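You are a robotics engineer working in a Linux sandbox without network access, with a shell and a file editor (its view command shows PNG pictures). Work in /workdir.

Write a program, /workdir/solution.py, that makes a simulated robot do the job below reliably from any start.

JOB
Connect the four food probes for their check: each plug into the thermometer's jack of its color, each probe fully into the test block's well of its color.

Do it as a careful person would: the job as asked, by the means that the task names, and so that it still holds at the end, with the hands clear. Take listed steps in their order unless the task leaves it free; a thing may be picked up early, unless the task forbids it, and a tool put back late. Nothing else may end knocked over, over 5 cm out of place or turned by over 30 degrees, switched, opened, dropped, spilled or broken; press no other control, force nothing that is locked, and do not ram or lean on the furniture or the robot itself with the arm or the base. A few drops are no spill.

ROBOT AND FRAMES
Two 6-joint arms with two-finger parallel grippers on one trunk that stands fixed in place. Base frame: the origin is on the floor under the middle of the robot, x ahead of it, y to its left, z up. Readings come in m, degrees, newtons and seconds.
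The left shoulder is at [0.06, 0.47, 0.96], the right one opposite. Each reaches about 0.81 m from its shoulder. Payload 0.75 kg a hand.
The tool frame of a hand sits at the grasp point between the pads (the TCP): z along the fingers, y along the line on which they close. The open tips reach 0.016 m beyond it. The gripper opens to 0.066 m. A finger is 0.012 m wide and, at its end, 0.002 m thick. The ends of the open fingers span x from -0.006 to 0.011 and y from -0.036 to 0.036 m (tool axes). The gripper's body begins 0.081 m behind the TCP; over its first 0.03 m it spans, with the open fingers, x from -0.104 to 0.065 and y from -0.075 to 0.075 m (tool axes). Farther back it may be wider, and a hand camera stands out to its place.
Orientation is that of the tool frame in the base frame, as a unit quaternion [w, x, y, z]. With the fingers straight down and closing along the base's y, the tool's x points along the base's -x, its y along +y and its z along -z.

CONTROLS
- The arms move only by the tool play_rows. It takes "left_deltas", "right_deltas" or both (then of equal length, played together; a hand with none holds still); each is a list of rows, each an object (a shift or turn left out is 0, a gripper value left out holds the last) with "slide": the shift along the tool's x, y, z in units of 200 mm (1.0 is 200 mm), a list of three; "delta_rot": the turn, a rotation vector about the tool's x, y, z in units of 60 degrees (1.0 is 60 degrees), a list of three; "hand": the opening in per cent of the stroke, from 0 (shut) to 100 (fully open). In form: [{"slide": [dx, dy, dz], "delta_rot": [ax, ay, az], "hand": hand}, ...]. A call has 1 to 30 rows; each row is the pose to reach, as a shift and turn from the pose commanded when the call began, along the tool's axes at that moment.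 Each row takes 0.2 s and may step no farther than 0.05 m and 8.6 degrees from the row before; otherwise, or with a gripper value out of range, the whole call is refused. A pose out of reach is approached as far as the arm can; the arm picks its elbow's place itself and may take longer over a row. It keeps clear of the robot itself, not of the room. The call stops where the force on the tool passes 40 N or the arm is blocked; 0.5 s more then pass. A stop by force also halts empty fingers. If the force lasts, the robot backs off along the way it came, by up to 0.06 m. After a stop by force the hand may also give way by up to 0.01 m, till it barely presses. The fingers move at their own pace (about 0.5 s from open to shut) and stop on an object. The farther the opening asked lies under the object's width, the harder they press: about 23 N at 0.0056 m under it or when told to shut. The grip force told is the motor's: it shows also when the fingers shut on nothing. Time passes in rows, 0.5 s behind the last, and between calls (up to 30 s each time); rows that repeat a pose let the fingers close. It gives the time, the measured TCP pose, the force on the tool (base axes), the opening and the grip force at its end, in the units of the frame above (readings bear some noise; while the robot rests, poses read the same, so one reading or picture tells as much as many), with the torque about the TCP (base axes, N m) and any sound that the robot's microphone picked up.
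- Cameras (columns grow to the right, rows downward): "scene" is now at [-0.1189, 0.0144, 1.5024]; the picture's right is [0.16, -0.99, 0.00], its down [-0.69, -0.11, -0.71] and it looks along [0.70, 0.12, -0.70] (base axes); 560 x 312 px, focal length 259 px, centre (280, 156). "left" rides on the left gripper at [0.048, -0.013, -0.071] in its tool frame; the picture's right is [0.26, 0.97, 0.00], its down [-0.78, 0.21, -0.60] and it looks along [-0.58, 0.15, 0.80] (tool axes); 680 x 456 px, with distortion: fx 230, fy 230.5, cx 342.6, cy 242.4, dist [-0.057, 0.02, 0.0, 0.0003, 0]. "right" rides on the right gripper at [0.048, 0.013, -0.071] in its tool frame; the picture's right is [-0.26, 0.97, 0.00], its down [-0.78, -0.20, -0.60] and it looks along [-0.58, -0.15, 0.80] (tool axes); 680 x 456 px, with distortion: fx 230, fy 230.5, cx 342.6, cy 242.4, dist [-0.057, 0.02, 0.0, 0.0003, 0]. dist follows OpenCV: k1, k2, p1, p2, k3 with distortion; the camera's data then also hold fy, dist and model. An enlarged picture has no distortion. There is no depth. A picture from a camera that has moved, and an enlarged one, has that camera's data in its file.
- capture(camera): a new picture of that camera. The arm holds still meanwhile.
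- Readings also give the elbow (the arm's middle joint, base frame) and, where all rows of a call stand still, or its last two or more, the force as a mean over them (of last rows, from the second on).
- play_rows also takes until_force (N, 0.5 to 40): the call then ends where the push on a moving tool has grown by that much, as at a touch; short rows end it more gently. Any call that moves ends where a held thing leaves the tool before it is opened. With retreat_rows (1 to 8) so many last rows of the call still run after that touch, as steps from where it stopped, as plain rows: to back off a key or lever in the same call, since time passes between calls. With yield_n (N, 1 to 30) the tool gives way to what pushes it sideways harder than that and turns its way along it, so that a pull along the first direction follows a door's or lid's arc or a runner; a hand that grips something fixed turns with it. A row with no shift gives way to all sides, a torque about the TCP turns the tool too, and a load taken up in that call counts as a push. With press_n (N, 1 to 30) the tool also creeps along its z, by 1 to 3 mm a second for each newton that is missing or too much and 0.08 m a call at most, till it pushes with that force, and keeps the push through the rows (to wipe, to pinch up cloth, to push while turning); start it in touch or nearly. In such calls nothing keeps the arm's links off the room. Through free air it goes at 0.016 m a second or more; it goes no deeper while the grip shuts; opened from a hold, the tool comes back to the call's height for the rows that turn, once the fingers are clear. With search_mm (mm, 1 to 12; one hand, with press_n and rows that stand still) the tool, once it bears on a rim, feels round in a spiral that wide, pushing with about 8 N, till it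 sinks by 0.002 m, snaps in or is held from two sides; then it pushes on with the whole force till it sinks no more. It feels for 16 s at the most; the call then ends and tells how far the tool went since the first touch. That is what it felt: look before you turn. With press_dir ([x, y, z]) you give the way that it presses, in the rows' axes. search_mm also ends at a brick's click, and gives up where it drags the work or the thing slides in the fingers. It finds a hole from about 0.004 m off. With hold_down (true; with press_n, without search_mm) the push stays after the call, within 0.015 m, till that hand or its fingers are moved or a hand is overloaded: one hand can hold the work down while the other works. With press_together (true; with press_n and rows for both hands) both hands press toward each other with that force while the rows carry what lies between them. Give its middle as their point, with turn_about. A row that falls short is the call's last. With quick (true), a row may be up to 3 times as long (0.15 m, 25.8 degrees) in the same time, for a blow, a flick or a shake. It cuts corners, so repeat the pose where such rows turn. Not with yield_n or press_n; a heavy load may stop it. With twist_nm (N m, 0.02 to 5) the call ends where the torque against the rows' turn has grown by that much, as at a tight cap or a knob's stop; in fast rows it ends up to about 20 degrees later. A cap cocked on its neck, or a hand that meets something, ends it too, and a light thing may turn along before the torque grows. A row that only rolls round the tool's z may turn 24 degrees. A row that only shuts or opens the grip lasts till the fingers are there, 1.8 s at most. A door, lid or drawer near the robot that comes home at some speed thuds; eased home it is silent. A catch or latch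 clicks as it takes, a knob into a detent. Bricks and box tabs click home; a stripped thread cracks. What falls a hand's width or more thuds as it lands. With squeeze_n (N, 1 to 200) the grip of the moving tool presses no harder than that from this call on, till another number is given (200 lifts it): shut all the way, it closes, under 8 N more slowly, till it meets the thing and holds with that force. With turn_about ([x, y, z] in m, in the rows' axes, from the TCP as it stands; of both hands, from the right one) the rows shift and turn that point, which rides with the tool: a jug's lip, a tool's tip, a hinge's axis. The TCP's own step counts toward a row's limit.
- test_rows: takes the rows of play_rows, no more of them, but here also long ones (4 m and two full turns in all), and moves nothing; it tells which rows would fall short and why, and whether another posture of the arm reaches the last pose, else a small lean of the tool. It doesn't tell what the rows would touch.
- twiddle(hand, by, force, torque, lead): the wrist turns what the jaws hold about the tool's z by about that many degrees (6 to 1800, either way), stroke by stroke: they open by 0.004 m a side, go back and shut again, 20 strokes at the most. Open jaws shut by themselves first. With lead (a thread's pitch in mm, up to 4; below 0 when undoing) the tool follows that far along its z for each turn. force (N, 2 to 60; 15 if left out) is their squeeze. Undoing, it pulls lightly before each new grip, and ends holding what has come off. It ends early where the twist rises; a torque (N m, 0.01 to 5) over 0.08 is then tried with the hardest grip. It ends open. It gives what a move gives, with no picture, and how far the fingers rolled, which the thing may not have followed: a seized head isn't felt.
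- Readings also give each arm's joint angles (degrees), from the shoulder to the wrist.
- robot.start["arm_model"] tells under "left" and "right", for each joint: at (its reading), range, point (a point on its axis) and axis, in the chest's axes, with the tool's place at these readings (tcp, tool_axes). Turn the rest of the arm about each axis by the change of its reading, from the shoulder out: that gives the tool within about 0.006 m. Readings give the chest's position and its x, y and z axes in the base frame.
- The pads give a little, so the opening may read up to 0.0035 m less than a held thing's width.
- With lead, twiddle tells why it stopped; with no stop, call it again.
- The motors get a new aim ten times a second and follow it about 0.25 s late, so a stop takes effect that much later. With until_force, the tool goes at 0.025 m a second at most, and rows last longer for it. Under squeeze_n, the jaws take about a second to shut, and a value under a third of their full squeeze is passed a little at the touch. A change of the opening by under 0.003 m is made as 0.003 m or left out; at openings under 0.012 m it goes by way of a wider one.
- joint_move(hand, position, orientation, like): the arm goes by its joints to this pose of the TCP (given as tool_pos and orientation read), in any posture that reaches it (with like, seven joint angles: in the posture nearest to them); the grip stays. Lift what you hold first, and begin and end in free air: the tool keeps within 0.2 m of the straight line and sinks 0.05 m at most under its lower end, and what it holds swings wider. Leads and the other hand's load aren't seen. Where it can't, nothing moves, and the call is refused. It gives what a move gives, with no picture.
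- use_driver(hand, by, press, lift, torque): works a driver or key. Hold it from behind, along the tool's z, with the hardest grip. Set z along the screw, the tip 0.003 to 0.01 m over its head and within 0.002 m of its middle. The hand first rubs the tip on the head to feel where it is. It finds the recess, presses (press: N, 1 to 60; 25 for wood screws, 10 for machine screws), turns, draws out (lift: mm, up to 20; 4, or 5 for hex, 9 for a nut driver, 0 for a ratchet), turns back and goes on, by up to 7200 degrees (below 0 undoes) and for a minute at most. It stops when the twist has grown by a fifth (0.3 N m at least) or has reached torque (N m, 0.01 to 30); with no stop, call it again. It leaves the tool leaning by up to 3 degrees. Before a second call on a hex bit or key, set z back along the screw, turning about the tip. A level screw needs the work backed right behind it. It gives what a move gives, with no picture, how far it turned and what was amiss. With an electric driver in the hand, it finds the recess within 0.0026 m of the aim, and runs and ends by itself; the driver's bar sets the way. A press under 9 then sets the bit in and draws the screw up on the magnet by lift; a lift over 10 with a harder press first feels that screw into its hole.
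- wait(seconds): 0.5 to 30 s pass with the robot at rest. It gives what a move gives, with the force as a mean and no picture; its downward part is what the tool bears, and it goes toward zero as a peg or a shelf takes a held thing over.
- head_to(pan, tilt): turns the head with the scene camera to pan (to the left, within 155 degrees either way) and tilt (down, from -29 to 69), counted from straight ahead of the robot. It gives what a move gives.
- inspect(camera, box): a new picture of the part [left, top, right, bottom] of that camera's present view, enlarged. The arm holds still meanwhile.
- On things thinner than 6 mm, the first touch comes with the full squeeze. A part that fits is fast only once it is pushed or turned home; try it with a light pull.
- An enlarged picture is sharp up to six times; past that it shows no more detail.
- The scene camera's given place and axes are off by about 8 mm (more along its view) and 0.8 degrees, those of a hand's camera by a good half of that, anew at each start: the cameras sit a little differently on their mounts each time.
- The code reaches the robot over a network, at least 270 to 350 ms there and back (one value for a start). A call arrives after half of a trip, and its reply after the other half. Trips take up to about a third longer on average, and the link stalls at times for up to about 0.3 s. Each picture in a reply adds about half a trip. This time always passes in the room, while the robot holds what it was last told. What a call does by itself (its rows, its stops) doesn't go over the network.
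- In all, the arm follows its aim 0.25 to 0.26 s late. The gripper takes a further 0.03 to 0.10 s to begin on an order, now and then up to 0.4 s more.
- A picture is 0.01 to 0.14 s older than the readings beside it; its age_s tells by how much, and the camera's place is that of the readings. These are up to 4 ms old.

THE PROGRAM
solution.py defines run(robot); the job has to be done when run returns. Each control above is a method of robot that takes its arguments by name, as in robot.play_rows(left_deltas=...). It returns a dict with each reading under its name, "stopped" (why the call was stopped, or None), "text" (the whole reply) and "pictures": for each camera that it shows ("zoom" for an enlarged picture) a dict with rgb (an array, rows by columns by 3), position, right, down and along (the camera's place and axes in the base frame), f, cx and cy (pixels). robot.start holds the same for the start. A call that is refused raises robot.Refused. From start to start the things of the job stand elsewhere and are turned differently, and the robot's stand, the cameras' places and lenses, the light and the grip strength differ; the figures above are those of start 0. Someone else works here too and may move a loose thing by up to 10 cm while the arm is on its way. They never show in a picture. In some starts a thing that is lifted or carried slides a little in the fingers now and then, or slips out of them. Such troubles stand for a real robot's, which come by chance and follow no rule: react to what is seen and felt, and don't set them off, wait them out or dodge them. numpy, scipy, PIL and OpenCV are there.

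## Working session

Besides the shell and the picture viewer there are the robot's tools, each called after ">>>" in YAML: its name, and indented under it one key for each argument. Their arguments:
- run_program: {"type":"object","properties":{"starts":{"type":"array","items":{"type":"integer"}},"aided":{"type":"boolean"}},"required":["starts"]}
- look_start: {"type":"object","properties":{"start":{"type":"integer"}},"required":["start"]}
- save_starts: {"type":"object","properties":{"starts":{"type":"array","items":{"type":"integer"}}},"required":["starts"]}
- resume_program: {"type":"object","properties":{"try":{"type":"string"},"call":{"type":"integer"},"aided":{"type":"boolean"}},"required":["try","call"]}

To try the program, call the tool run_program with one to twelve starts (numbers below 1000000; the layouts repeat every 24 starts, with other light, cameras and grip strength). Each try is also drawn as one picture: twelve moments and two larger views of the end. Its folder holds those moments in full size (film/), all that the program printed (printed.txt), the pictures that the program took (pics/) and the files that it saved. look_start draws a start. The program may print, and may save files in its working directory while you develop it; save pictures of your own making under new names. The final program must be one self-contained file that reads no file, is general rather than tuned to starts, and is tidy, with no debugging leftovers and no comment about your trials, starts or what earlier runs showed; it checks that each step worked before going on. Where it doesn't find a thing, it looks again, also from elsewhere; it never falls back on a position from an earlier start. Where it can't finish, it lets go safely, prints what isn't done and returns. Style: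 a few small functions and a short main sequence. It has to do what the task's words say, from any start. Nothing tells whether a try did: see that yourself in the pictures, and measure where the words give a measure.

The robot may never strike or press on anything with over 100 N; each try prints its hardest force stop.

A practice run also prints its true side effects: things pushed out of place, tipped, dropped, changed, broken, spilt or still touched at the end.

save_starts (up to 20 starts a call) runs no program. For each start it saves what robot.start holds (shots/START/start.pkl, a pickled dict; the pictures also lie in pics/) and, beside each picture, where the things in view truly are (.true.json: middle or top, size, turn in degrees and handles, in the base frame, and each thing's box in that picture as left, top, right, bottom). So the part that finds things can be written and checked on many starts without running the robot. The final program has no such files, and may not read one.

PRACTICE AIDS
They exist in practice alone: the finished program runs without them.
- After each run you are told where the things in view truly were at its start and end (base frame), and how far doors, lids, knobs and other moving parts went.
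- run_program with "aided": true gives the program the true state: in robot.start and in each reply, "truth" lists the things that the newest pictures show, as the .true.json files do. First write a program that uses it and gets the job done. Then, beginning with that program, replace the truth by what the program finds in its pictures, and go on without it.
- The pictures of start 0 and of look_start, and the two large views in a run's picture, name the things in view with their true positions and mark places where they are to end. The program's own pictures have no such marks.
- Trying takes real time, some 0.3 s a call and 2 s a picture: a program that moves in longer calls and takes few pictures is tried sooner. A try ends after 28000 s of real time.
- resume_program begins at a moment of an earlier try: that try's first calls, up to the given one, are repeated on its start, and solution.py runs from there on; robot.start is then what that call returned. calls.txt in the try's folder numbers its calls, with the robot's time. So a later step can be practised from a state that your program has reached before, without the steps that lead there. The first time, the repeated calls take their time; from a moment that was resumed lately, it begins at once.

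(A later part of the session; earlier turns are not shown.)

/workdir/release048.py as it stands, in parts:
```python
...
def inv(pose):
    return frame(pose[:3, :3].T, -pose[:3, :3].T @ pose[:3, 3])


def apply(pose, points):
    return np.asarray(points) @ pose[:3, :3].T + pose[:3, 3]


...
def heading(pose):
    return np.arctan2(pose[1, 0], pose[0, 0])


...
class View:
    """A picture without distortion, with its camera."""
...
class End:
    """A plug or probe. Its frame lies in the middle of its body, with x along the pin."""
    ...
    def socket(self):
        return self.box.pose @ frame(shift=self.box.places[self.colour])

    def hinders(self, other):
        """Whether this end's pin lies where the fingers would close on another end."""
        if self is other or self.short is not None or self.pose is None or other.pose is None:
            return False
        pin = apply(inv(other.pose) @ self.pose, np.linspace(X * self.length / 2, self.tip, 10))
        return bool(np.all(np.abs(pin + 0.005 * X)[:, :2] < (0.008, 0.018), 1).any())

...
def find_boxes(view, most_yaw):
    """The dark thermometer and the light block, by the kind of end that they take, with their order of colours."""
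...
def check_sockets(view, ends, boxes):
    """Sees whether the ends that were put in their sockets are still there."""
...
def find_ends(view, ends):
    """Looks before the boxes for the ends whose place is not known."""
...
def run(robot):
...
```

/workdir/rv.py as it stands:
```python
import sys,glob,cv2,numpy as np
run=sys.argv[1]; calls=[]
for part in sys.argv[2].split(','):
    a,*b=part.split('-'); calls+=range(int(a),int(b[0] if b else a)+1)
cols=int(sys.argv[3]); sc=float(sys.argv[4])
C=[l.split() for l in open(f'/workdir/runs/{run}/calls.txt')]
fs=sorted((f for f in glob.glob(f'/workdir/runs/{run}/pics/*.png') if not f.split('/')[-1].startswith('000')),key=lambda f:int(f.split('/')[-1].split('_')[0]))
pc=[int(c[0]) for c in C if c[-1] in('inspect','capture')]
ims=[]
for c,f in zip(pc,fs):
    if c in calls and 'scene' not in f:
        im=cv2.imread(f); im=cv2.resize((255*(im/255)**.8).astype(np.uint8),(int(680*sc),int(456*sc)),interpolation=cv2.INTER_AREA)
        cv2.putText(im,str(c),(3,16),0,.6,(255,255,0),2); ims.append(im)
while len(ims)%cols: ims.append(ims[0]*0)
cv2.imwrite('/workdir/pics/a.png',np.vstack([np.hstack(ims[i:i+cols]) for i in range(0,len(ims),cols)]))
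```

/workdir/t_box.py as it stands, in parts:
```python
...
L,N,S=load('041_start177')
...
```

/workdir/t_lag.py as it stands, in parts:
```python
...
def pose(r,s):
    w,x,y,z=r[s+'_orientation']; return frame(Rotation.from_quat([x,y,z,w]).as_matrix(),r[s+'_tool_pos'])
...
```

View /workdir/pics/b.png

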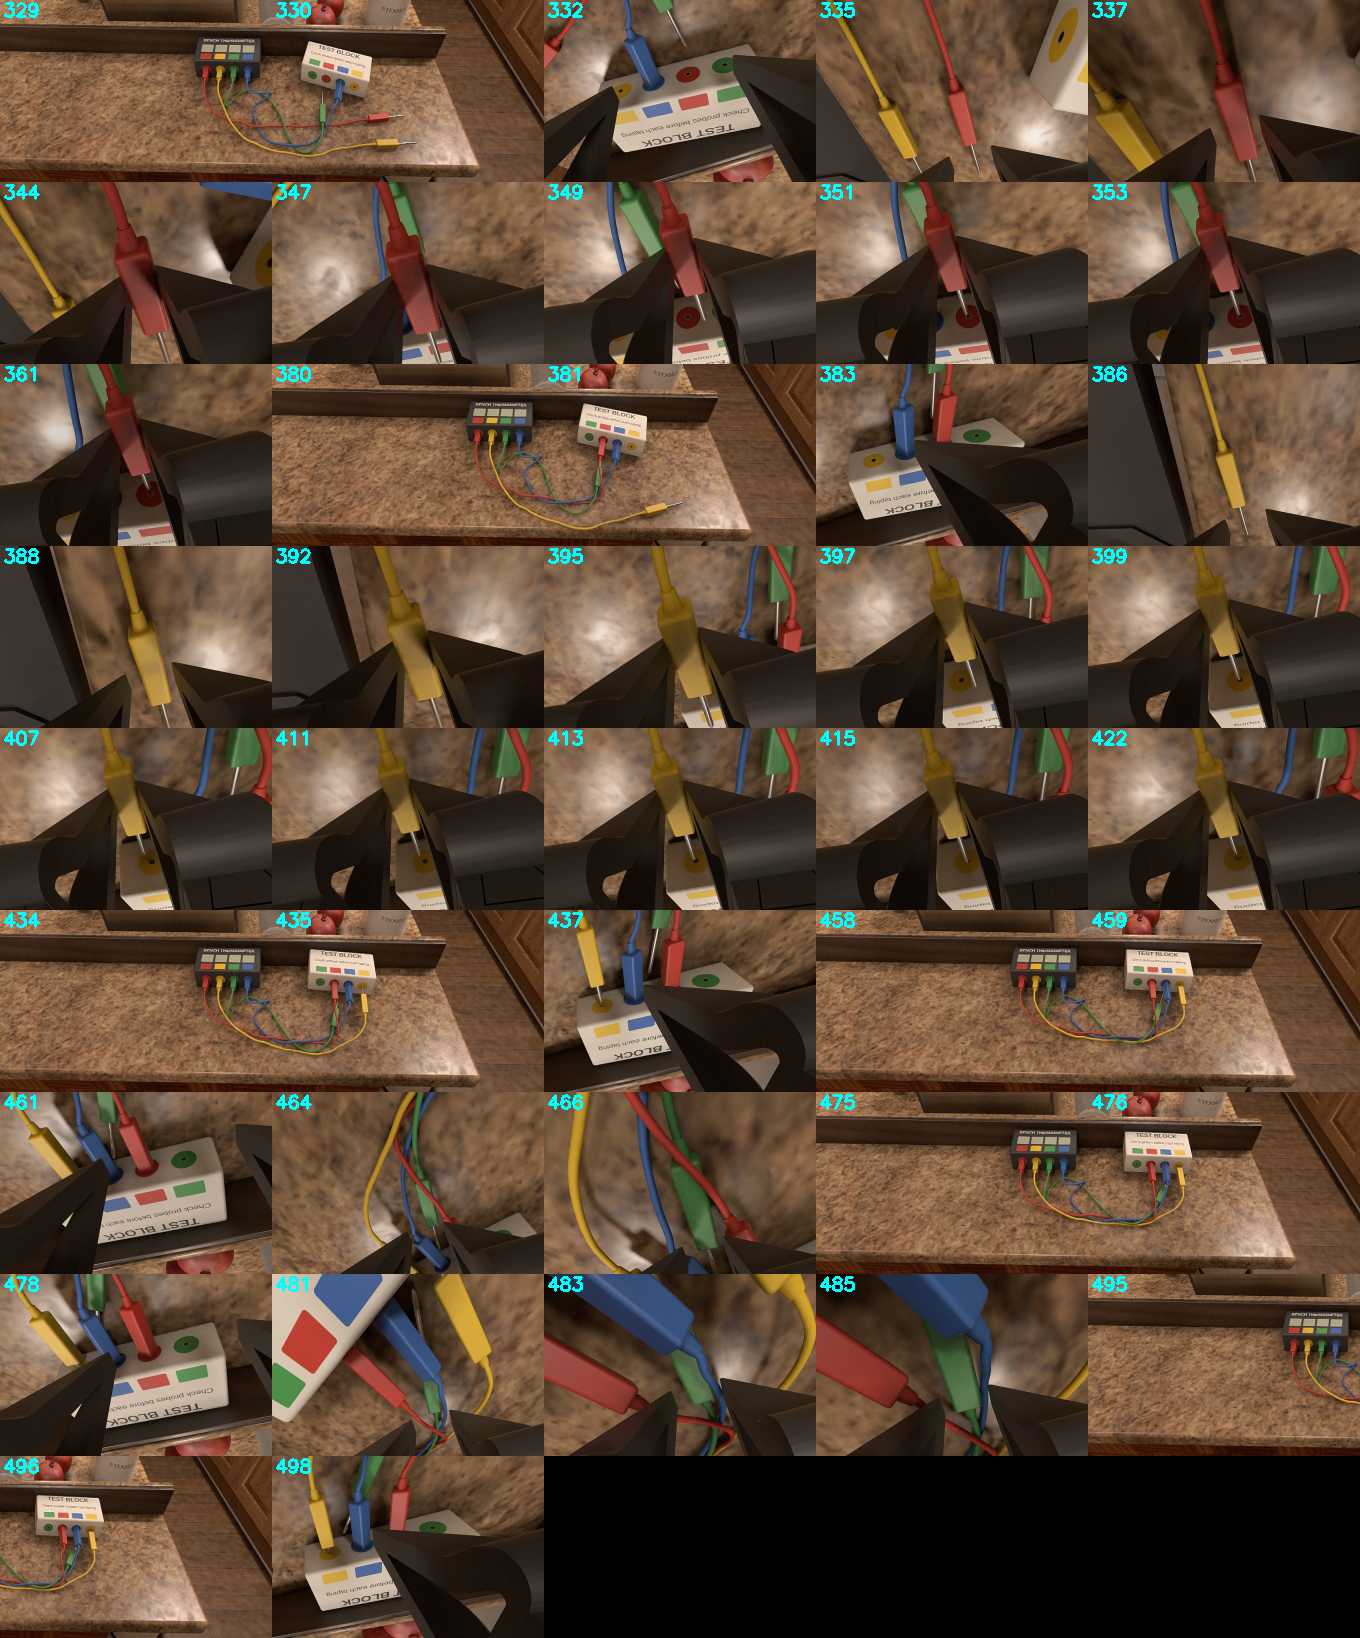

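View /workdir/pics/a.png

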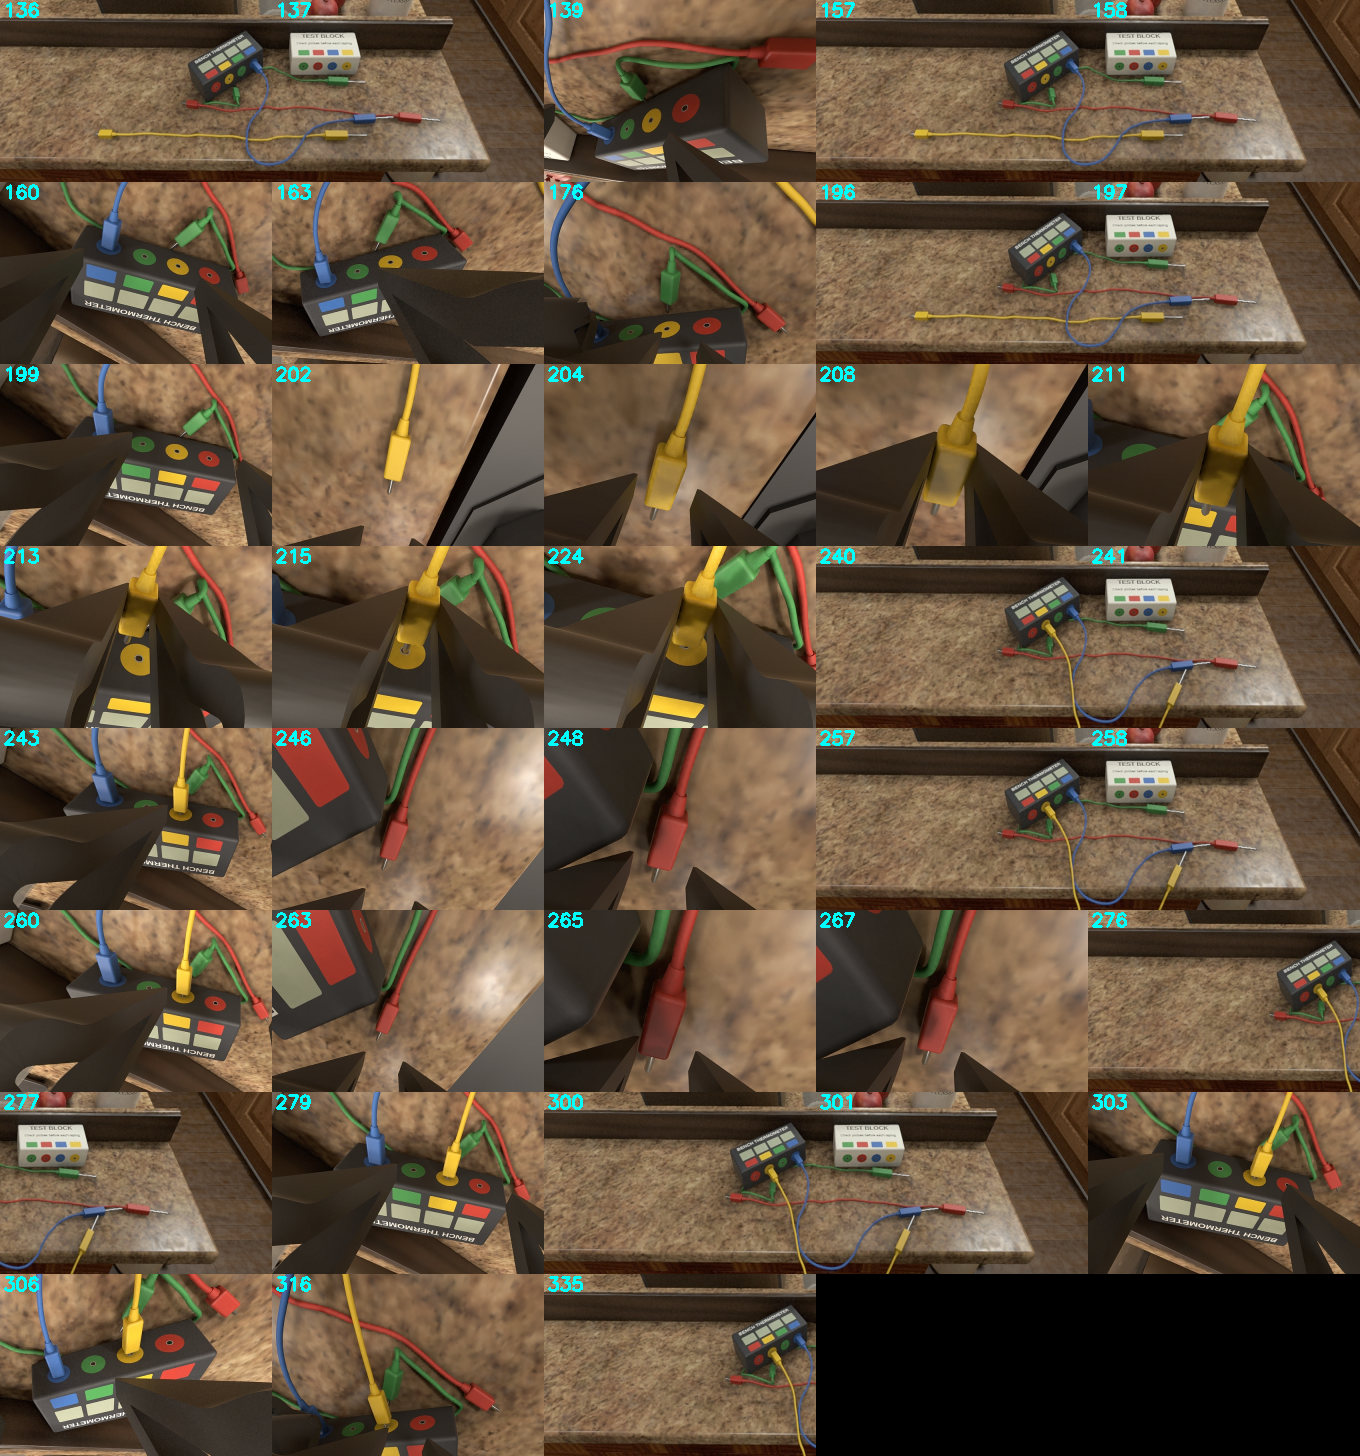

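```bash
cd /workdir && cat t_box.py | head -40; cat > t_yaw.py <<'EOF'
import sys,glob,json,numpy as np,cv2,importlib.util
from multiprocessing import Pool
spec=importlib.util.spec_from_file_location('S','/workdir/release048.py'); S=importlib.util.module_from_spec(spec); spec.loader.exec_module(S)
def load(f):
    d=json.load(open(f[:-4]+'.json')); d['rgb']=cv2.imread(f)[...,::-1]; return d
def surveys(run):
    C=[l.split() for l in open(f'{run}/calls.txt')]
    fs=sorted((f for f in glob.glob(f'{run}/pics/*.png') if not f.split('/')[-1].startswith('000')),key=lambda f:int(f.split('/')[-1].split('_')[0]))
    pc=[int(c[0]) for c in C if c[-1] in('inspect','capture')]
    for i,f in enumerate(fs):
        if 'scene' in f:
            a,b=load(fs[i+1]),load(fs[i+2])
            yield pc[i],S.View({**a,'rgb':np.hstack([a['rgb'],b['rgb']])})
def one(run):
    out=[]
    for c,v in surveys(run):
        b=S.find_boxes(v,40)
        if b: out.append(' '.join(f"{np.degrees(S.heading(b[k].pose)):.0f}/{b[k].pose[0,3]*1e3:.0f}" for k in('plug','probe')))
        if len(out)>13: break
    return run.split('/')[-1]+': '+' | '.join(out)
if __name__=='__main__':
    with Pool(4) as p:
        for r in p.imap(one,sorted(glob.glob(f'/workdir/runs/{sys.argv[1]}*'))): print(r,flush=True)
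EOF
nproc; python3 t_yaw.py 048
```

```text
exec(open('dev/lib.py').read())
L,N,S=load('041_start177')
run='040_start177'
C=[l.split() for l in open(f'/workdir/runs/{run}/calls.txt')]
fs=sorted((f for f in glob.glob(f'/workdir/runs/{run}/pics/*.png') if not f.split('/')[-1].startswith('000')),key=lambda f:int(f.split('/')[-1].split('_')[0]))
F=dict(zip([int(c[0]) for c in C if c[-1] in('inspect','capture')],fs))
def P(c):
    j=json.load(open(F[c][:-3]+'json')); j['rgb']=cv2.imread(F[c])[:,:,::-1]; return j
class R:
    start={**S,'pictures':{n:{**p,'rgb':np.zeros((456,680,3))} for n,p in S['pictures'].items()}}
    def inspect(s,**k): return {'pictures':{'zoom':P(s.c)}}
r=R(); arm=Arm(r,'left')
def over(c): return View({**P(c),'rgb':np.hstack([P(c)['rgb'],P(c+1)['rgb']])})
r.c=8; arm.find_fingertips()
ims=[]
def box_at(c,cs):
    b=find_boxes(over(cs),40)['plug']; r.c=c; arm.gap=0.0659
    try: sight_box(arm,b)
    except Trouble as t: print(t)
    n=NOTES[-1]; print(c,mm(b.pose),round(n['share'],2),'offset',arm.offset*1e3,'skew',mm(frame(arm.skew)))
    ims.append(draw(n['view'],n['outline'],n['pose']))
if __name__=='__main__':
    box_at(10,5); box_at(38,35)
    sc=[c for c in F if 'scene' in F[c]]
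    print(sc)
    for s in sc[2:12]:
        nxt=min(c for c in F if c>s+2); box_at(nxt,s+1)
    sheet(ims,4,scale=.55)
    print([n['text'] for n in N if n['tag']=='say' and n['text'].startswith('box')][:6])
2
048_start480: -1/462 3/474 | 0/487 3/474 | 0/487 3/474 | 0/487 3/474 | 0/487 3/474 | 0/487 3/474 | 0/487 0/488 | 0/487 -0/488 | 0/487 -0/488 | 0/487 0/488 | 0/487 0/488
048_start481: 5/411 0/439 | 1/440 0/439 | 1/440 0/439 | 1/440 0/439 | 1/440 0/439 | 1/440 0/439 | 1/440 1/448 | 1/440 1/448 | 1/440 1/448 | 1/440 1/448 | 1/440 1/448
048_start482: -6/422 -0/428 | 0/451 -0/428 | 0/451 -0/428 | 0/451 -0/428 | 0/451 -0/428 | 0/451 -0/428 | 0/451 1/454 | 0/451 1/454 | 0/451 1/455 | 0/451 1/455 | 0/451 1/455
048_start483: -3/421 -3/424 | -1/437 -4/424 | -1/437 -3/424 | -1/437 -3/424 | -1/437 -4/424 | -1/437 -4/424 | -1/437 -1/431 | -1/437 -1/431 | -1/437 -1/431 | -1/437 -21/407 | -1/437 -18/404 | -1/437 -15/414 | -1/437 -6/424 | -1/437 -4/427
048_start484: 6/405 -0/433 | -0/438 -0/433 | -1/438 -0/433 | -0/438 -0/433 | -0/438 -0/433 | -0/438 -0/433 | -0/438 -0/436 | -0/438 -0/436 | -0/438 -0/436 | -0/438 -0/436 | -0/438 -0/436
048_start485: -0/547 -8/552 | -0/568 -8/552 | -0/568 -8/552 | -0/568 -8/552 | -0/569 -8/552 | -1/569 -8/552 | -1/569 -1/567 | -1/569 -1/567 | -1/569 -1/567 | -1/569 -1/567 | -1/569 -1/567
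048_start486: 7/475 -3/478 | 0/500 -3/478 | 0/500 -3/478 | -0/500 -3/478 | 0/500 -3/478 | 0/500 -3/478 | 0/500 0/501 | 0/500 0/501 | -0/500 -0/501 | 0/500 0/501 | 0/500 0/501
048_start487: -2/474 -2/476 | 1/485 -2/476 | 0/485 -2/476 | 0/484 -2/476 | 0/484 -2/476 | 0/484 -2/476 | 0/484 0/486 | 0/484 0/486 | 0/484 0/486 | 0/484 0/486 | 0/484 0/486
048_start488: 10/436 0/450 | -0/462 0/450 | -0/461 0/450 | 37/424 0/450 | 38/425 0/450 | 43/423 0/450 | 37/425 0/450 | 37/425 0/450 | 37/425 0/450 | 31/427 0/450 | 34/425 0/450 | 37/422 0/450 | 42/423 0/450 | 41/423 0/450
048_start489: 2/447 4/459 | 1/464 4/459 | 1/464 4/459 | 1/464 4/459 | 1/464 4/459 | 1/463 4/459 | 1/463 2/469 | 1/463 2/469 | 1/463 2/469 | 1/463 1/469 | 1/463 1/469
048_start490: -5/468 -1/471 | -0/498 -1/471 | -0/498 -1/471 | -0/498 -1/471 | -0/498 -1/471 | -0/498 -1/471 | -0/498 -0/498 | -0/498 -0/498 | -0/498 -0/498 | -0/498 -0/498 | -0/498 -0/498
048_start491: 6/401 4/408 | -0/419 4/408 | -0/419 4/408 | -0/419 4/408 | -0/419 4/408 | -0/419 4/408 | -0/419 0/419 | 0/419 0/418 | 0/419 0/419 | -0/419 0/419 | -0/419 0/419
```

```bash
cd /workdir && python3 rv.py 048_start488 39,81,139,248 2 1.0
```

```text
(no output)
```

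View /workdir/pics/a.png

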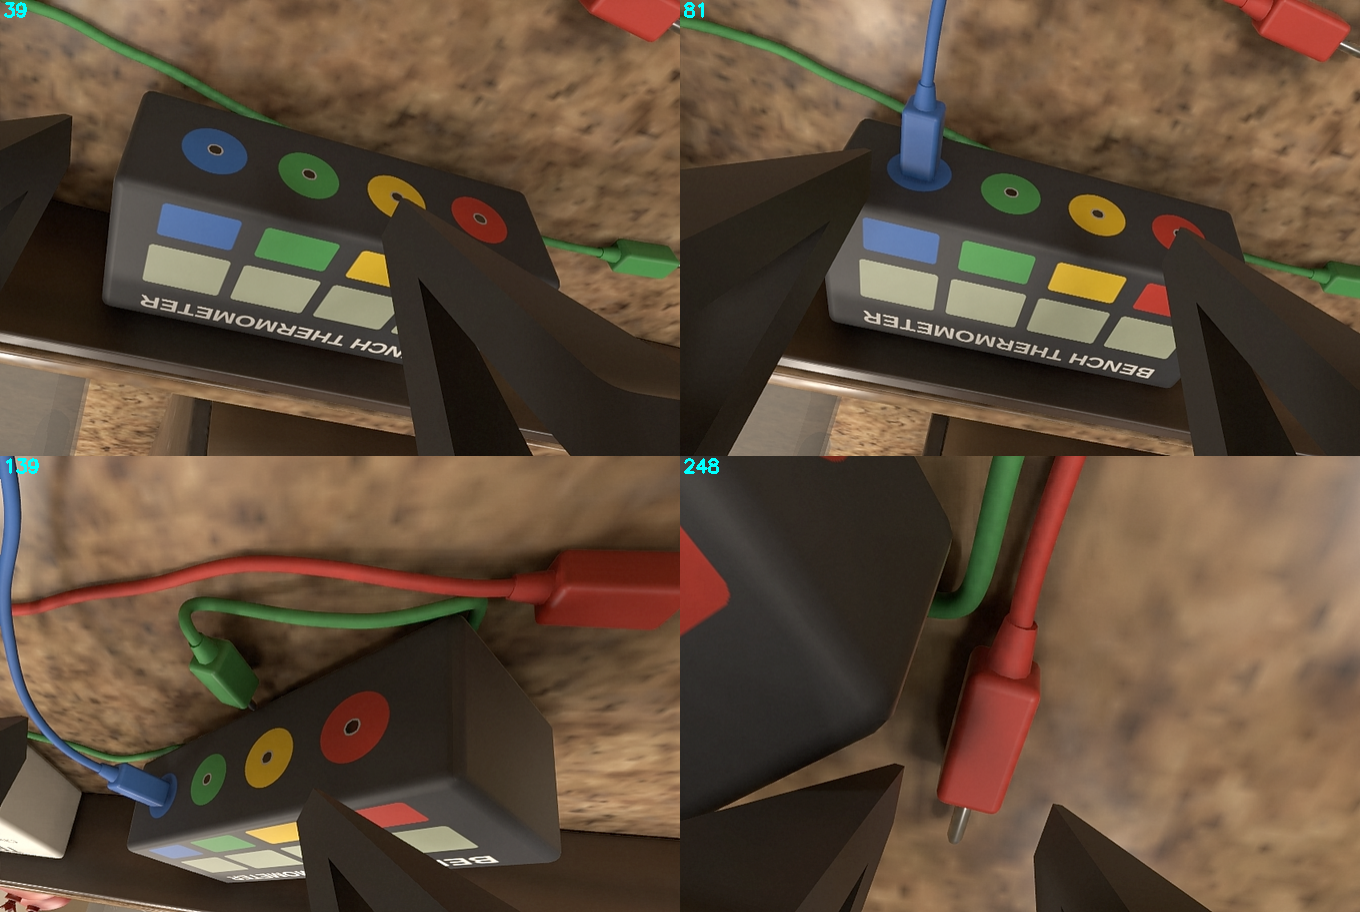

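```bash
cd /workdir && cat dev/lib.py | head -50; cat lg.py; for f in runs/*/log.pkl; do r=$(basename $(dirname $f)); s=${r##*start}; m=$((s%24)); if [ $m = 7 ] || [ $m = 8 ]; then echo -n "$r "; fi; done
```

```text
import glob, json, sys, pickle
src=''.join(open(f).read() for f in sorted(glob.glob('/workdir/src/[a-y]_*.py')))
NOTES=[]
def note(tag,view=None,outline=None,pose=None,**k): NOTES.append(dict(tag=tag,view=view,outline=outline,pose=pose,**k))
def say(*a): pass
exec(src)
exec(open('/workdir/dev/util.py').read())
def pic(run,n,cam='zoom'):
    j=json.load(open(f'/workdir/runs/{run}/pics/{n:03d}_{cam}.json'))
    j['rgb']=cv2.imread(f'/workdir/runs/{run}/pics/{n:03d}_{cam}.png')[:,:,::-1]
    return j
def picfile(run,L,n):
    fs=sorted(f for f in glob.glob(f'/workdir/runs/{run}/pics/*.png') if not f.split('/')[-1].startswith('000')); fs.sort(key=lambda f:int(f.split('/')[-1].split('_')[0]))
    k=sum(len(r['pictures']) for _,_,r in L[:n-1])
    return fs[k]
def logpic(run,L,n,cam='zoom'):
    j=dict(L[n-1][2]['pictures'][cam]); j['rgb']=cv2.imread(picfile(run,L,n))[:,:,::-1]
    return j
def overview(run):
    L,N,S=load(run)
    ns=[i+1 for i,(n,k,r) in enumerate(L) if n=='inspect' and k['camera']=='scene'][:2]
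    t=[logpic(run,L,n) for n in ns]
    T={}
    for r in [S]+[L[n-1][2] for n in [ns[0]-1]+ns]:
        T.update({x['name']:x for x in r.get('truth',[])})
    return View({**t[0],'rgb':np.hstack([x['rgb'] for x in t])}),T
def bgr(v): return np.ascontiguousarray(v.rgb.clip(0,255).astype(np.uint8)[:,:,::-1])
def notepic(run,L,n,gain=1.0):
    """picture of a note with its outline"""
    k=max(i+1 for i in range(n['call']) if L[i][2]['pictures'])
    im=cv2.imread(picfile(run,L,k)); im=(255*(im/255)**gain).astype(np.uint8)
    if n['pts'] is not None:
        for u in n['pts'][::2]:
            if abs(u).max()<3000: cv2.circle(im,(int(u[0]*16),int(u[1]*16)),12,(255,0,255),-1,cv2.LINE_AA,4)
    txt=f"{n['call']} {n['tag']} "+' '.join(f'{k}={v:.2f}' if isinstance(v,(float,np.floating)) else f'{k}={v}' for k,v in n.items() if k not in ('call','tag','pts','pose','clear','shape') and not isinstance(v,np.ndarray))
    cv2.putText(im,txt,(3,20),0,0.7,(0,0,0),4); cv2.putText(im,txt,(3,20),0,0.7,(255,255,0),2)
    return im
def plot(series,w=400,h=300,title=''):
    im=np.full((h,w,3),255,np.uint8); A=np.vstack([np.c_[x,y] for x,y in series]); lo,hi=A.min(0),A.max(0); sp=np.maximum(hi-lo,1e-9)
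    f=lambda p:(int(30+(p[0]-lo[0])/sp[0]*(w-40)),int(h-20-(p[1]-lo[1])/sp[1]*(h-40)))
    cv2.line(im,f((lo[0],0)),f((hi[0],0)),(200,200,200)); cv2.line(im,f((0,lo[1])),f((0,hi[1])),(200,200,200))
    for (x,y),c in zip(series,itertools.cycle([(255,0,0),(0,150,0),(0,0,255),(0,150,200),(150,0,150),(0,0,0)])):
        for p in zip(x,y): cv2.circle(im,f(p),2,c,-1)
    cv2.putText(im,f'{title} x {lo[0]:.3g}..{hi[0]:.3g} y {lo[1]:.3g}..{hi[1]:.3g}',(3,12),0,0.4,(0,0,0),1)
    return im

def true_end(T,kind,col):
    e=End(kind,col); c=np.array(T[e.name]['centre']); ends=np.array(T[col+' lead']['corners'])
    p=ends[np.argmin(np.linalg.norm(ends-c,axis=1))]; d=c-p
    return frame([0,0,np.arctan2(d[1],d[0])],p)@frame(shift=[e.length/2+.008,0,0])
import sys,pickle,glob
run=glob.glob('/workdir/runs/*'+sys.argv[1])[-1] if not sys.argv[1][0]=='/' else sys.argv[1]
run=sorted(glob.glob('/workdir/runs/*'+sys.argv[1]))[-1]
L,N,S=pickle.load(open(run+'/log.pkl','rb'))
a,b=(int(sys.argv[2]),int(sys.argv[3])) if len(sys.argv)>3 else (0,10**9)
pat=sys.argv[4].split(',') if len(sys.argv)>4 else None
for n in N:
    if a<=n['call']<=b:
        t=n['text'] if n['tag']=='say' else ('  <%s> '%n['tag']+' '.join(f'{k}={v:.2f}' for k,v in n.items() if k in('share','score','gap')) if n['tag'] in ('end','held','fingers','box') and 'score' not in n else None)
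        if t and (pat is None or any(p in t for p in pat)): print(n["call"]," ".join(t.split()).replace("; the commanded pose is now the measured one","").replace("stopped in ",""))
012_start31 012_start32 024_start79 024_start80 025_start80 026_start79 026_start80 027_start80 028_start80 029_start80 030_start80 031_start80 032_start79 032_start80 033_start103 033_start104 036_start104 037_start151 037_start152 
```

```bash
cd /workdir && for r in 033_start103 036_start104 037_start151 037_start152 032_start80; do echo == $r; python3 lg.py $r 0 400 "plan,pulled,TROUBLE,rest" | head -8; done; cat > t_lift.py <<'EOF'
import sys,pickle,numpy as np
np.set_printoptions(precision=1,suppress=True,linewidth=200)
L,N,S=pickle.load(open(f'/workdir/runs/{sys.argv[1]}/log.pkl','rb'))
a,b=int(sys.argv[2]),int(sys.argv[3])
for i in range(a-1,b):
    n,k,r=L[i]
    if n=='play_rows':
        h='left' if 'left_deltas' in k else 'right'
        print(i+1,h,np.array(r[h+'_tool_pos'])*1e3,np.array(r[h+'_ft_force']),round(r[h+'_finger_gap']*1e3,1),'| R',np.array(r['right_tool_pos'])*1e3 if h=='left' else '',np.array(r['right_ft_force']) if h=='left' else '',r.get('heard',''),r['stopped'] or '')
    else: print(i+1,n)
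EOF
```

```text
== 033_start103
6 rest plug -inf False
33 rest plug 0.0013 False
33 plan blue plug left 15 8 [0. 0. 0.] [-5. 0. 0.] at [-184.5 178.9 -23.5] [ 0. 0. 95.9]
71 rest plug 0.0009 True
71 plan green plug left 12 0 [0. 0. 0.] [0. 0. 0.] at [ -3.2 203. -23.5] [ 0. 0. 93.]
74 plan blue plug right 36 29 [0. 0. 0.] [5. 0. 0.] at [-14. -54. 0.] [0. 0. 0.]
99 pulled [ 3.2 -3.8 0. ]
135 rest plug 0.001 False
== 036_start104
6 rest plug -inf False
37 rest plug 0.0042 False
37 plan blue plug left 12 0 [0. 0. 0.] [0. 0. 0.] at [-116. 189.9 -23.5] [ 0. 0. 86.6]
78 rest plug 0.004 True
78 plan green plug left 12 0 [0. 0. 0.] [0. 0. 0.] at [ 18.9 160.6 -23.5] [ 0. 0. 95.6]
81 plan blue plug right 0 0 [0. 0. 0.] [0. 0. 0.]
104 pulled [ 2.9 -3. 0.6]
150 rest plug 0.0043 True
== 037_start151
6 rest plug -inf False
34 rest plug 0.0012 False
34 plan blue plug left 15 10 [0. 0. 0.] [-5. 0. 0.] at [-183.2 176.5 -23.5] [ 0. 0. 94.9]
82 rest plug 0.0003 True
82 plan green plug left 12 0 [0. 0. 0.] [0. 0. 0.] at [ -2.8 203.6 -23.5] [ 0. 0. 91.9]
85 plan blue plug right 0 0 [0. 0. 0.] [0. 0. 0.]
109 pulled [ 3.6 -2.5 0.4]
153 rest plug 0.0002 False
== 037_start152
6 rest plug -inf False
33 rest plug 0.0049 False
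33 plan blue plug left 12 0 [0. 0. 0.] [0. 0. 0.] at [-114.7 187.7 -23.5] [ 0. 0. 87.6]
73 rest plug 0.0042 True
73 plan green plug left 12 0 [0. 0. 0.] [0. 0. 0.] at [ 16.8 161.2 -23.5] [ 0. 0. 94.]
76 plan blue plug right 0 0 [0. 0. 0.] [0. 0. 0.]
102 pulled [ 4. -3.4 -0.5]
145 rest plug 0.0031 False
== 032_start80
6 rest plug -inf False
40 rest plug 0.0048 False
40 plan blue plug left 12 0 [0. 0. 0.] [0. 0. 0.] at [-116.3 189.8 -23.5] [ 0. 0. 86.7]
78 rest plug 0.0048 True
78 plan green plug left 12 0 [0. 0. 0.] [0. 0. 0.] at [ 16.5 160.6 -23.5] [ 0. 0. 95.6]
81 plan blue plug right 36 177 [0. 0. 0.] [10. 0. 0.] at [-14. -54. 0.] [0. 0. 0.]
105 pulled [ 2.6 -2.8 -0.2]
138 rest plug 0.0037 False
```

```bash
cd /workdir && python3 t_lift.py 036_start104 83 112; echo; python3 t_lift.py 037_start152 78 108; sed -n 84,120p runs/048_start488/calls.txt | tr '\n' ';'
```

```text
83 inspect
84 right [ 362.3   61.  1016. ] [1.8 4.6 0.6] 66.0 | R    
85 inspect
86 right [394.1  68.4 985. ] [-2.8 -7.3 -0.6] 24.4 | R    
87 right [408.   74.8 958.3] [-3.3 -7.  -1.1] 24.4 | R    
88 right [407.8  74.2 957.9] [-5.  -9.7 -0.7] 11.9 | R    
89 right [407.9  74.1 958.3] [-4.3 -8.5 -2.1] 11.9 | R    
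90 right [408.   74.1 958.8] [ -5.5 -10.9  -4.3] 11.9 | R    
91 right [408.   74.3 958.8] [-3.5 -4.3 -2.2] 11.9 | R    
92 right [408.   74.3 958.8] [-0.1  1.3 -4.2] 11.9 | R    
93 right [407.9  74.1 959.4] [-5.4 -9.8 -9.7] 11.9 | R    
94 right [407.8  74.7 960.6] [ -3.8  -8.4 -10.2] 11.9 | R    
95 left [ 460.7  285.  1031.3] [-5.   2.5 -2.3] 23.8 | R [407.9  74.6 961.3] [ -3.8  -5.6 -10.5]  
96 left [ 462.4  285.2 1005.9] [ 0.1 -0.2  1.9] 23.8 | R [407.9  74.6 961.5] [ -3.1  -6.1 -10.6]  
97 inspect
98 left [455.2 288.4 946.9] [ 0.8 -0.5  1.2] 23.8 | R [408.   74.7 961.9] [ -4.   -5.9 -11.2]  
99 inspect
100 left [455.6 288.3 929.4] [-0.9 -0.2  3.6] 23.8 | R [408.   74.8 962.1] [ -1.9  -5.1 -10.6]  
101 left [456.4 288.4 929.1] [-0.1 -0.9  8.2] 11.9 | R [408.   74.9 962.4] [ -3.2  -5.6 -10.6]  
102 left [456.2 273.1 964.9] [-3.7  1.8 -0.1] 11.9 | R [407.7  75.1 962.3] [ -2.9  -4.6 -10.5]  
103 inspect
104 left [329.  272.7 950.2] [ 2.9 -3.   0.6] 11.9 | R [407.4  75.3 962.7] [-2.3 -4.4 -9.7]  
105 right [407.8  76.4 959.6] [-0.9  1.9  5. ] 11.9 | R    
106 right [407.9  76.4 959.7] [ -6.6 -11.1   0.9] 11.9 | R    
107 right [408.2  76.4 959.9] [-9.2 -9.6  1.5] 11.9 | R    
108 right [408.2  76.2 959.7] [-8.3 -2.2  5.6] 11.9 | R    
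109 right [408.6  76.6 958.4] [-9.7 -4.6  1.6] 11.9 | R    
110 right [408.7  76.5 958.4] [-16.6 -14.1   0.7] 11.9 | R    
111 right [408.9  76.7 958. ] [-11.9  -2.5   4.3] 11.9 | R    
112 right [408.6  77.1 958. ] [1.5 4.5 5.1] 11.9 | R    stopped in row 6 (right hand): the arm was blocked; the commanded pose is now the measured one

78 inspect
79 right [ 368.5   71.8 1014.7] [2.9 7.2 2. ] 66.0 | R    
80 inspect
81 right [394.9  67.6 990. ] [-1.  -1.3  0.9] 23.8 | R    
82 right [405.4  72.2 953.3] [-2.5 -6.   0.6] 23.8 | R    
83 right [408.2  73.4 957.5] [-3.3 -6.1 -0.5] 23.8 | R    
84 right [408.2  73.4 957.7] [-4.  -7.1 -0.6] 12.0 | R    
85 right [408.2  73.3 957.8] [-2.8 -5.6 -1.2] 12.0 | R    
86 right [408.3  73.3 958.8] [-2.4 -8.6 -4.6] 12.0 | R    
87 right [408.3  73.3 959. ] [-3.6 -6.6 -6.5] 12.0 | R    
88 right [408.4  73.3 959. ] [-1.6 -5.8 -5.6] 12.0 | R    
89 right [408.3  73.4 959.3] [-2.3 -3.1 -7.9] 12.0 | R    
90 right [408.   73.6 960. ] [ 1.6  3.8 -8. ] 12.0 | R    
91 right [408.   73.8 962.6] [ -3.   -3.5 -10.9] 12.0 | R    
92 left [ 459.8  284.  1030.8] [-4.6  2.7 -2. ] 24.0 | R [407.9  74.2 963.5] [ -2.2  -2.5 -10.3]  
93 left [ 462.2  283.4 1005.7] [0.4 0.4 1. ] 24.0 | R [407.9  74.2 963.7] [ -1.2  -3.2 -11. ]  
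94 inspect
95 left [455.4 288.4 947.1] [ 0.8 -0.5  0.3] 24.0 | R [407.8  73.9 964.3] [ -1.4  -3.3 -10.3]  
96 inspect
97 left [454.5 289.  930.1] [ 0.4 -0.7  1.1] 24.0 | R [407.8  73.9 964.6] [ -1.7  -2.9 -10.5]  
98 left [454.2 289.2 929.5] [-2.6 -0.6  3.2] 24.0 | R [407.8  73.9 964.8] [ -1.1  -1.6 -10.5]  
99 left [454.9 289.6 929.5] [-1.9  1.6  3.4] 12.0 | R [407.8  73.9 965. ] [-1.8 -2.1 -9.7]  
100 left [455.4 275.9 964.1] [-4.4  3.3 -1.5] 12.0 | R [407.7  73.9 965.2] [-1.8 -2.1 -9.2]  
101 inspect
102 left [327.  273.2 949.4] [ 4.  -3.4 -0.5] 12.0 | R [407.6  73.9 965.5] [ -2.9  -1.6 -10.6]  
103 right [405.9  75.4 957.2] [-0.2 -3.  -1.5] 12.0 | R    
104 right [406.1  75.4 957.2] [ -5.7 -10.3  -1.4] 12.0 | R    
105 right [406.2  75.3 957.2] [-7.2 -6.8  0.1] 12.0 | R    
106 right [409.   74.  956.9] [-7.4 -0.8  1.9] 12.0 | R    
107 right [409.1  74.4 956.9] [-8.8 -9.8 -1.1] 12.0 | R    
108 right [409.5  75.7 956.8] [-5.   5.2  7.2] 12.0 | R    
84 133.0 s inspect;85 135.8 s play_rows;86 136.1 s inspect;87 138.0 s play_rows;88 139.8 s play_rows;89 141.4 s play_rows;90 142.4 s play_rows;91 143.4 s play_rows;92 144.4 s play_rows;93 145.4 s play_rows;94 146.4 s play_rows;95 149.8 s play_rows;96 150.8 s play_rows;97 151.0 s inspect;98 153.1 s play_rows;99 153.4 s inspect;100 155.2 s play_rows;101 156.8 s play_rows;102 158.4 s play_rows;103 158.7 s inspect;104 161.8 s play_rows;105 163.6 s play_rows;106 164.6 s play_rows;107 165.8 s play_rows;108 167.0 s play_rows;109 168.2 s play_rows;110 169.4 s play_rows;111 171.2 s play_rows;112 173.0 s play_rows;113 174.0 s play_rows;114 175.6 s play_rows;115 176.8 s play_rows;116 178.4 s play_rows;117 182.8 s play_rows;118 184.2 s play_rows;119 187.6 s play_rows;120 188.0 s inspect;
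```

```bash
cd /workdir && cat > t_hin.py <<'EOF'
from t_yaw import *
def one(run):
    out=[]
    for k,(c,v) in enumerate(surveys(run)):
        if k>11: break
        b=S.find_boxes(v,40)
        if not b: continue
        ends=[S.End(kind,col) for kind in S.End.SIZES for col in S.COLOURS]
        for e in ends: e.short=0
        S.check_sockets(v,ends,b); S.find_ends(v,ends)
        mid=np.mean([x.pose[1,3] for x in b.values()])
        loose=[e for e in ends if e.short is None]
        if not loose: break
        e=min(loose,key=lambda e:(e.kind!='plug',abs(e.socket[1,3]-mid)))
        for o in ends:
            if o.hinders(e):
                r=S.inv(e.pose)@o.pose
                out.append(f"{c}:{e.name}<-{o.name} tip{np.round(S.apply(r,o.tip)[:2]*1e3)} body{np.round(r[:2,3]*1e3)}")
    return run.split('/')[-1]+f' L{int(run.split("start")[1])%24}: '+' | '.join(out)
if __name__=='__main__':
    with Pool(2) as p:
        for r in p.imap(one,sorted(sum((glob.glob(f'/workdir/runs/{a}*') for a in sys.argv[1:]),[]))): print(r,flush=True)
EOF
time timeout 570 python3 t_hin.py 048 040
```

```text
040_start173 L5: 
040_start175 L7: 
040_start176 L8: 
040_start177 L9: 
040_start184 L16: 
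040_start190 L22: 
040_start192 L0: 
040_start217 L1: 
040_start243 L3: 
040_start299 L11: 
040_start326 L14: 
040_start404 L20: 
048_start480 L0: 
048_start481 L1: 
048_start482 L2: 
048_start483 L3: 188:green probe<-blue probe tip[ -9. -11.] body[-73. -39.] | 213:green probe<-blue probe tip[ -9. -11.] body[-73. -39.]
048_start484 L4: 
048_start485 L5: 
048_start486 L6: 188:red probe<-blue probe tip[-7. -9.] body[-70. -41.] | 262:red probe<-blue probe tip[-8. -8.] body[-68. -43.]
048_start487 L7: 
048_start488 L8: 
048_start489 L9: 304:blue probe<-yellow probe tip[ 40. -11.] body[-30.  -7.]
048_start490 L10: 
048_start491 L11: 
real	5m23.032s
user	10m7.172s
sys	0m6.661s
```

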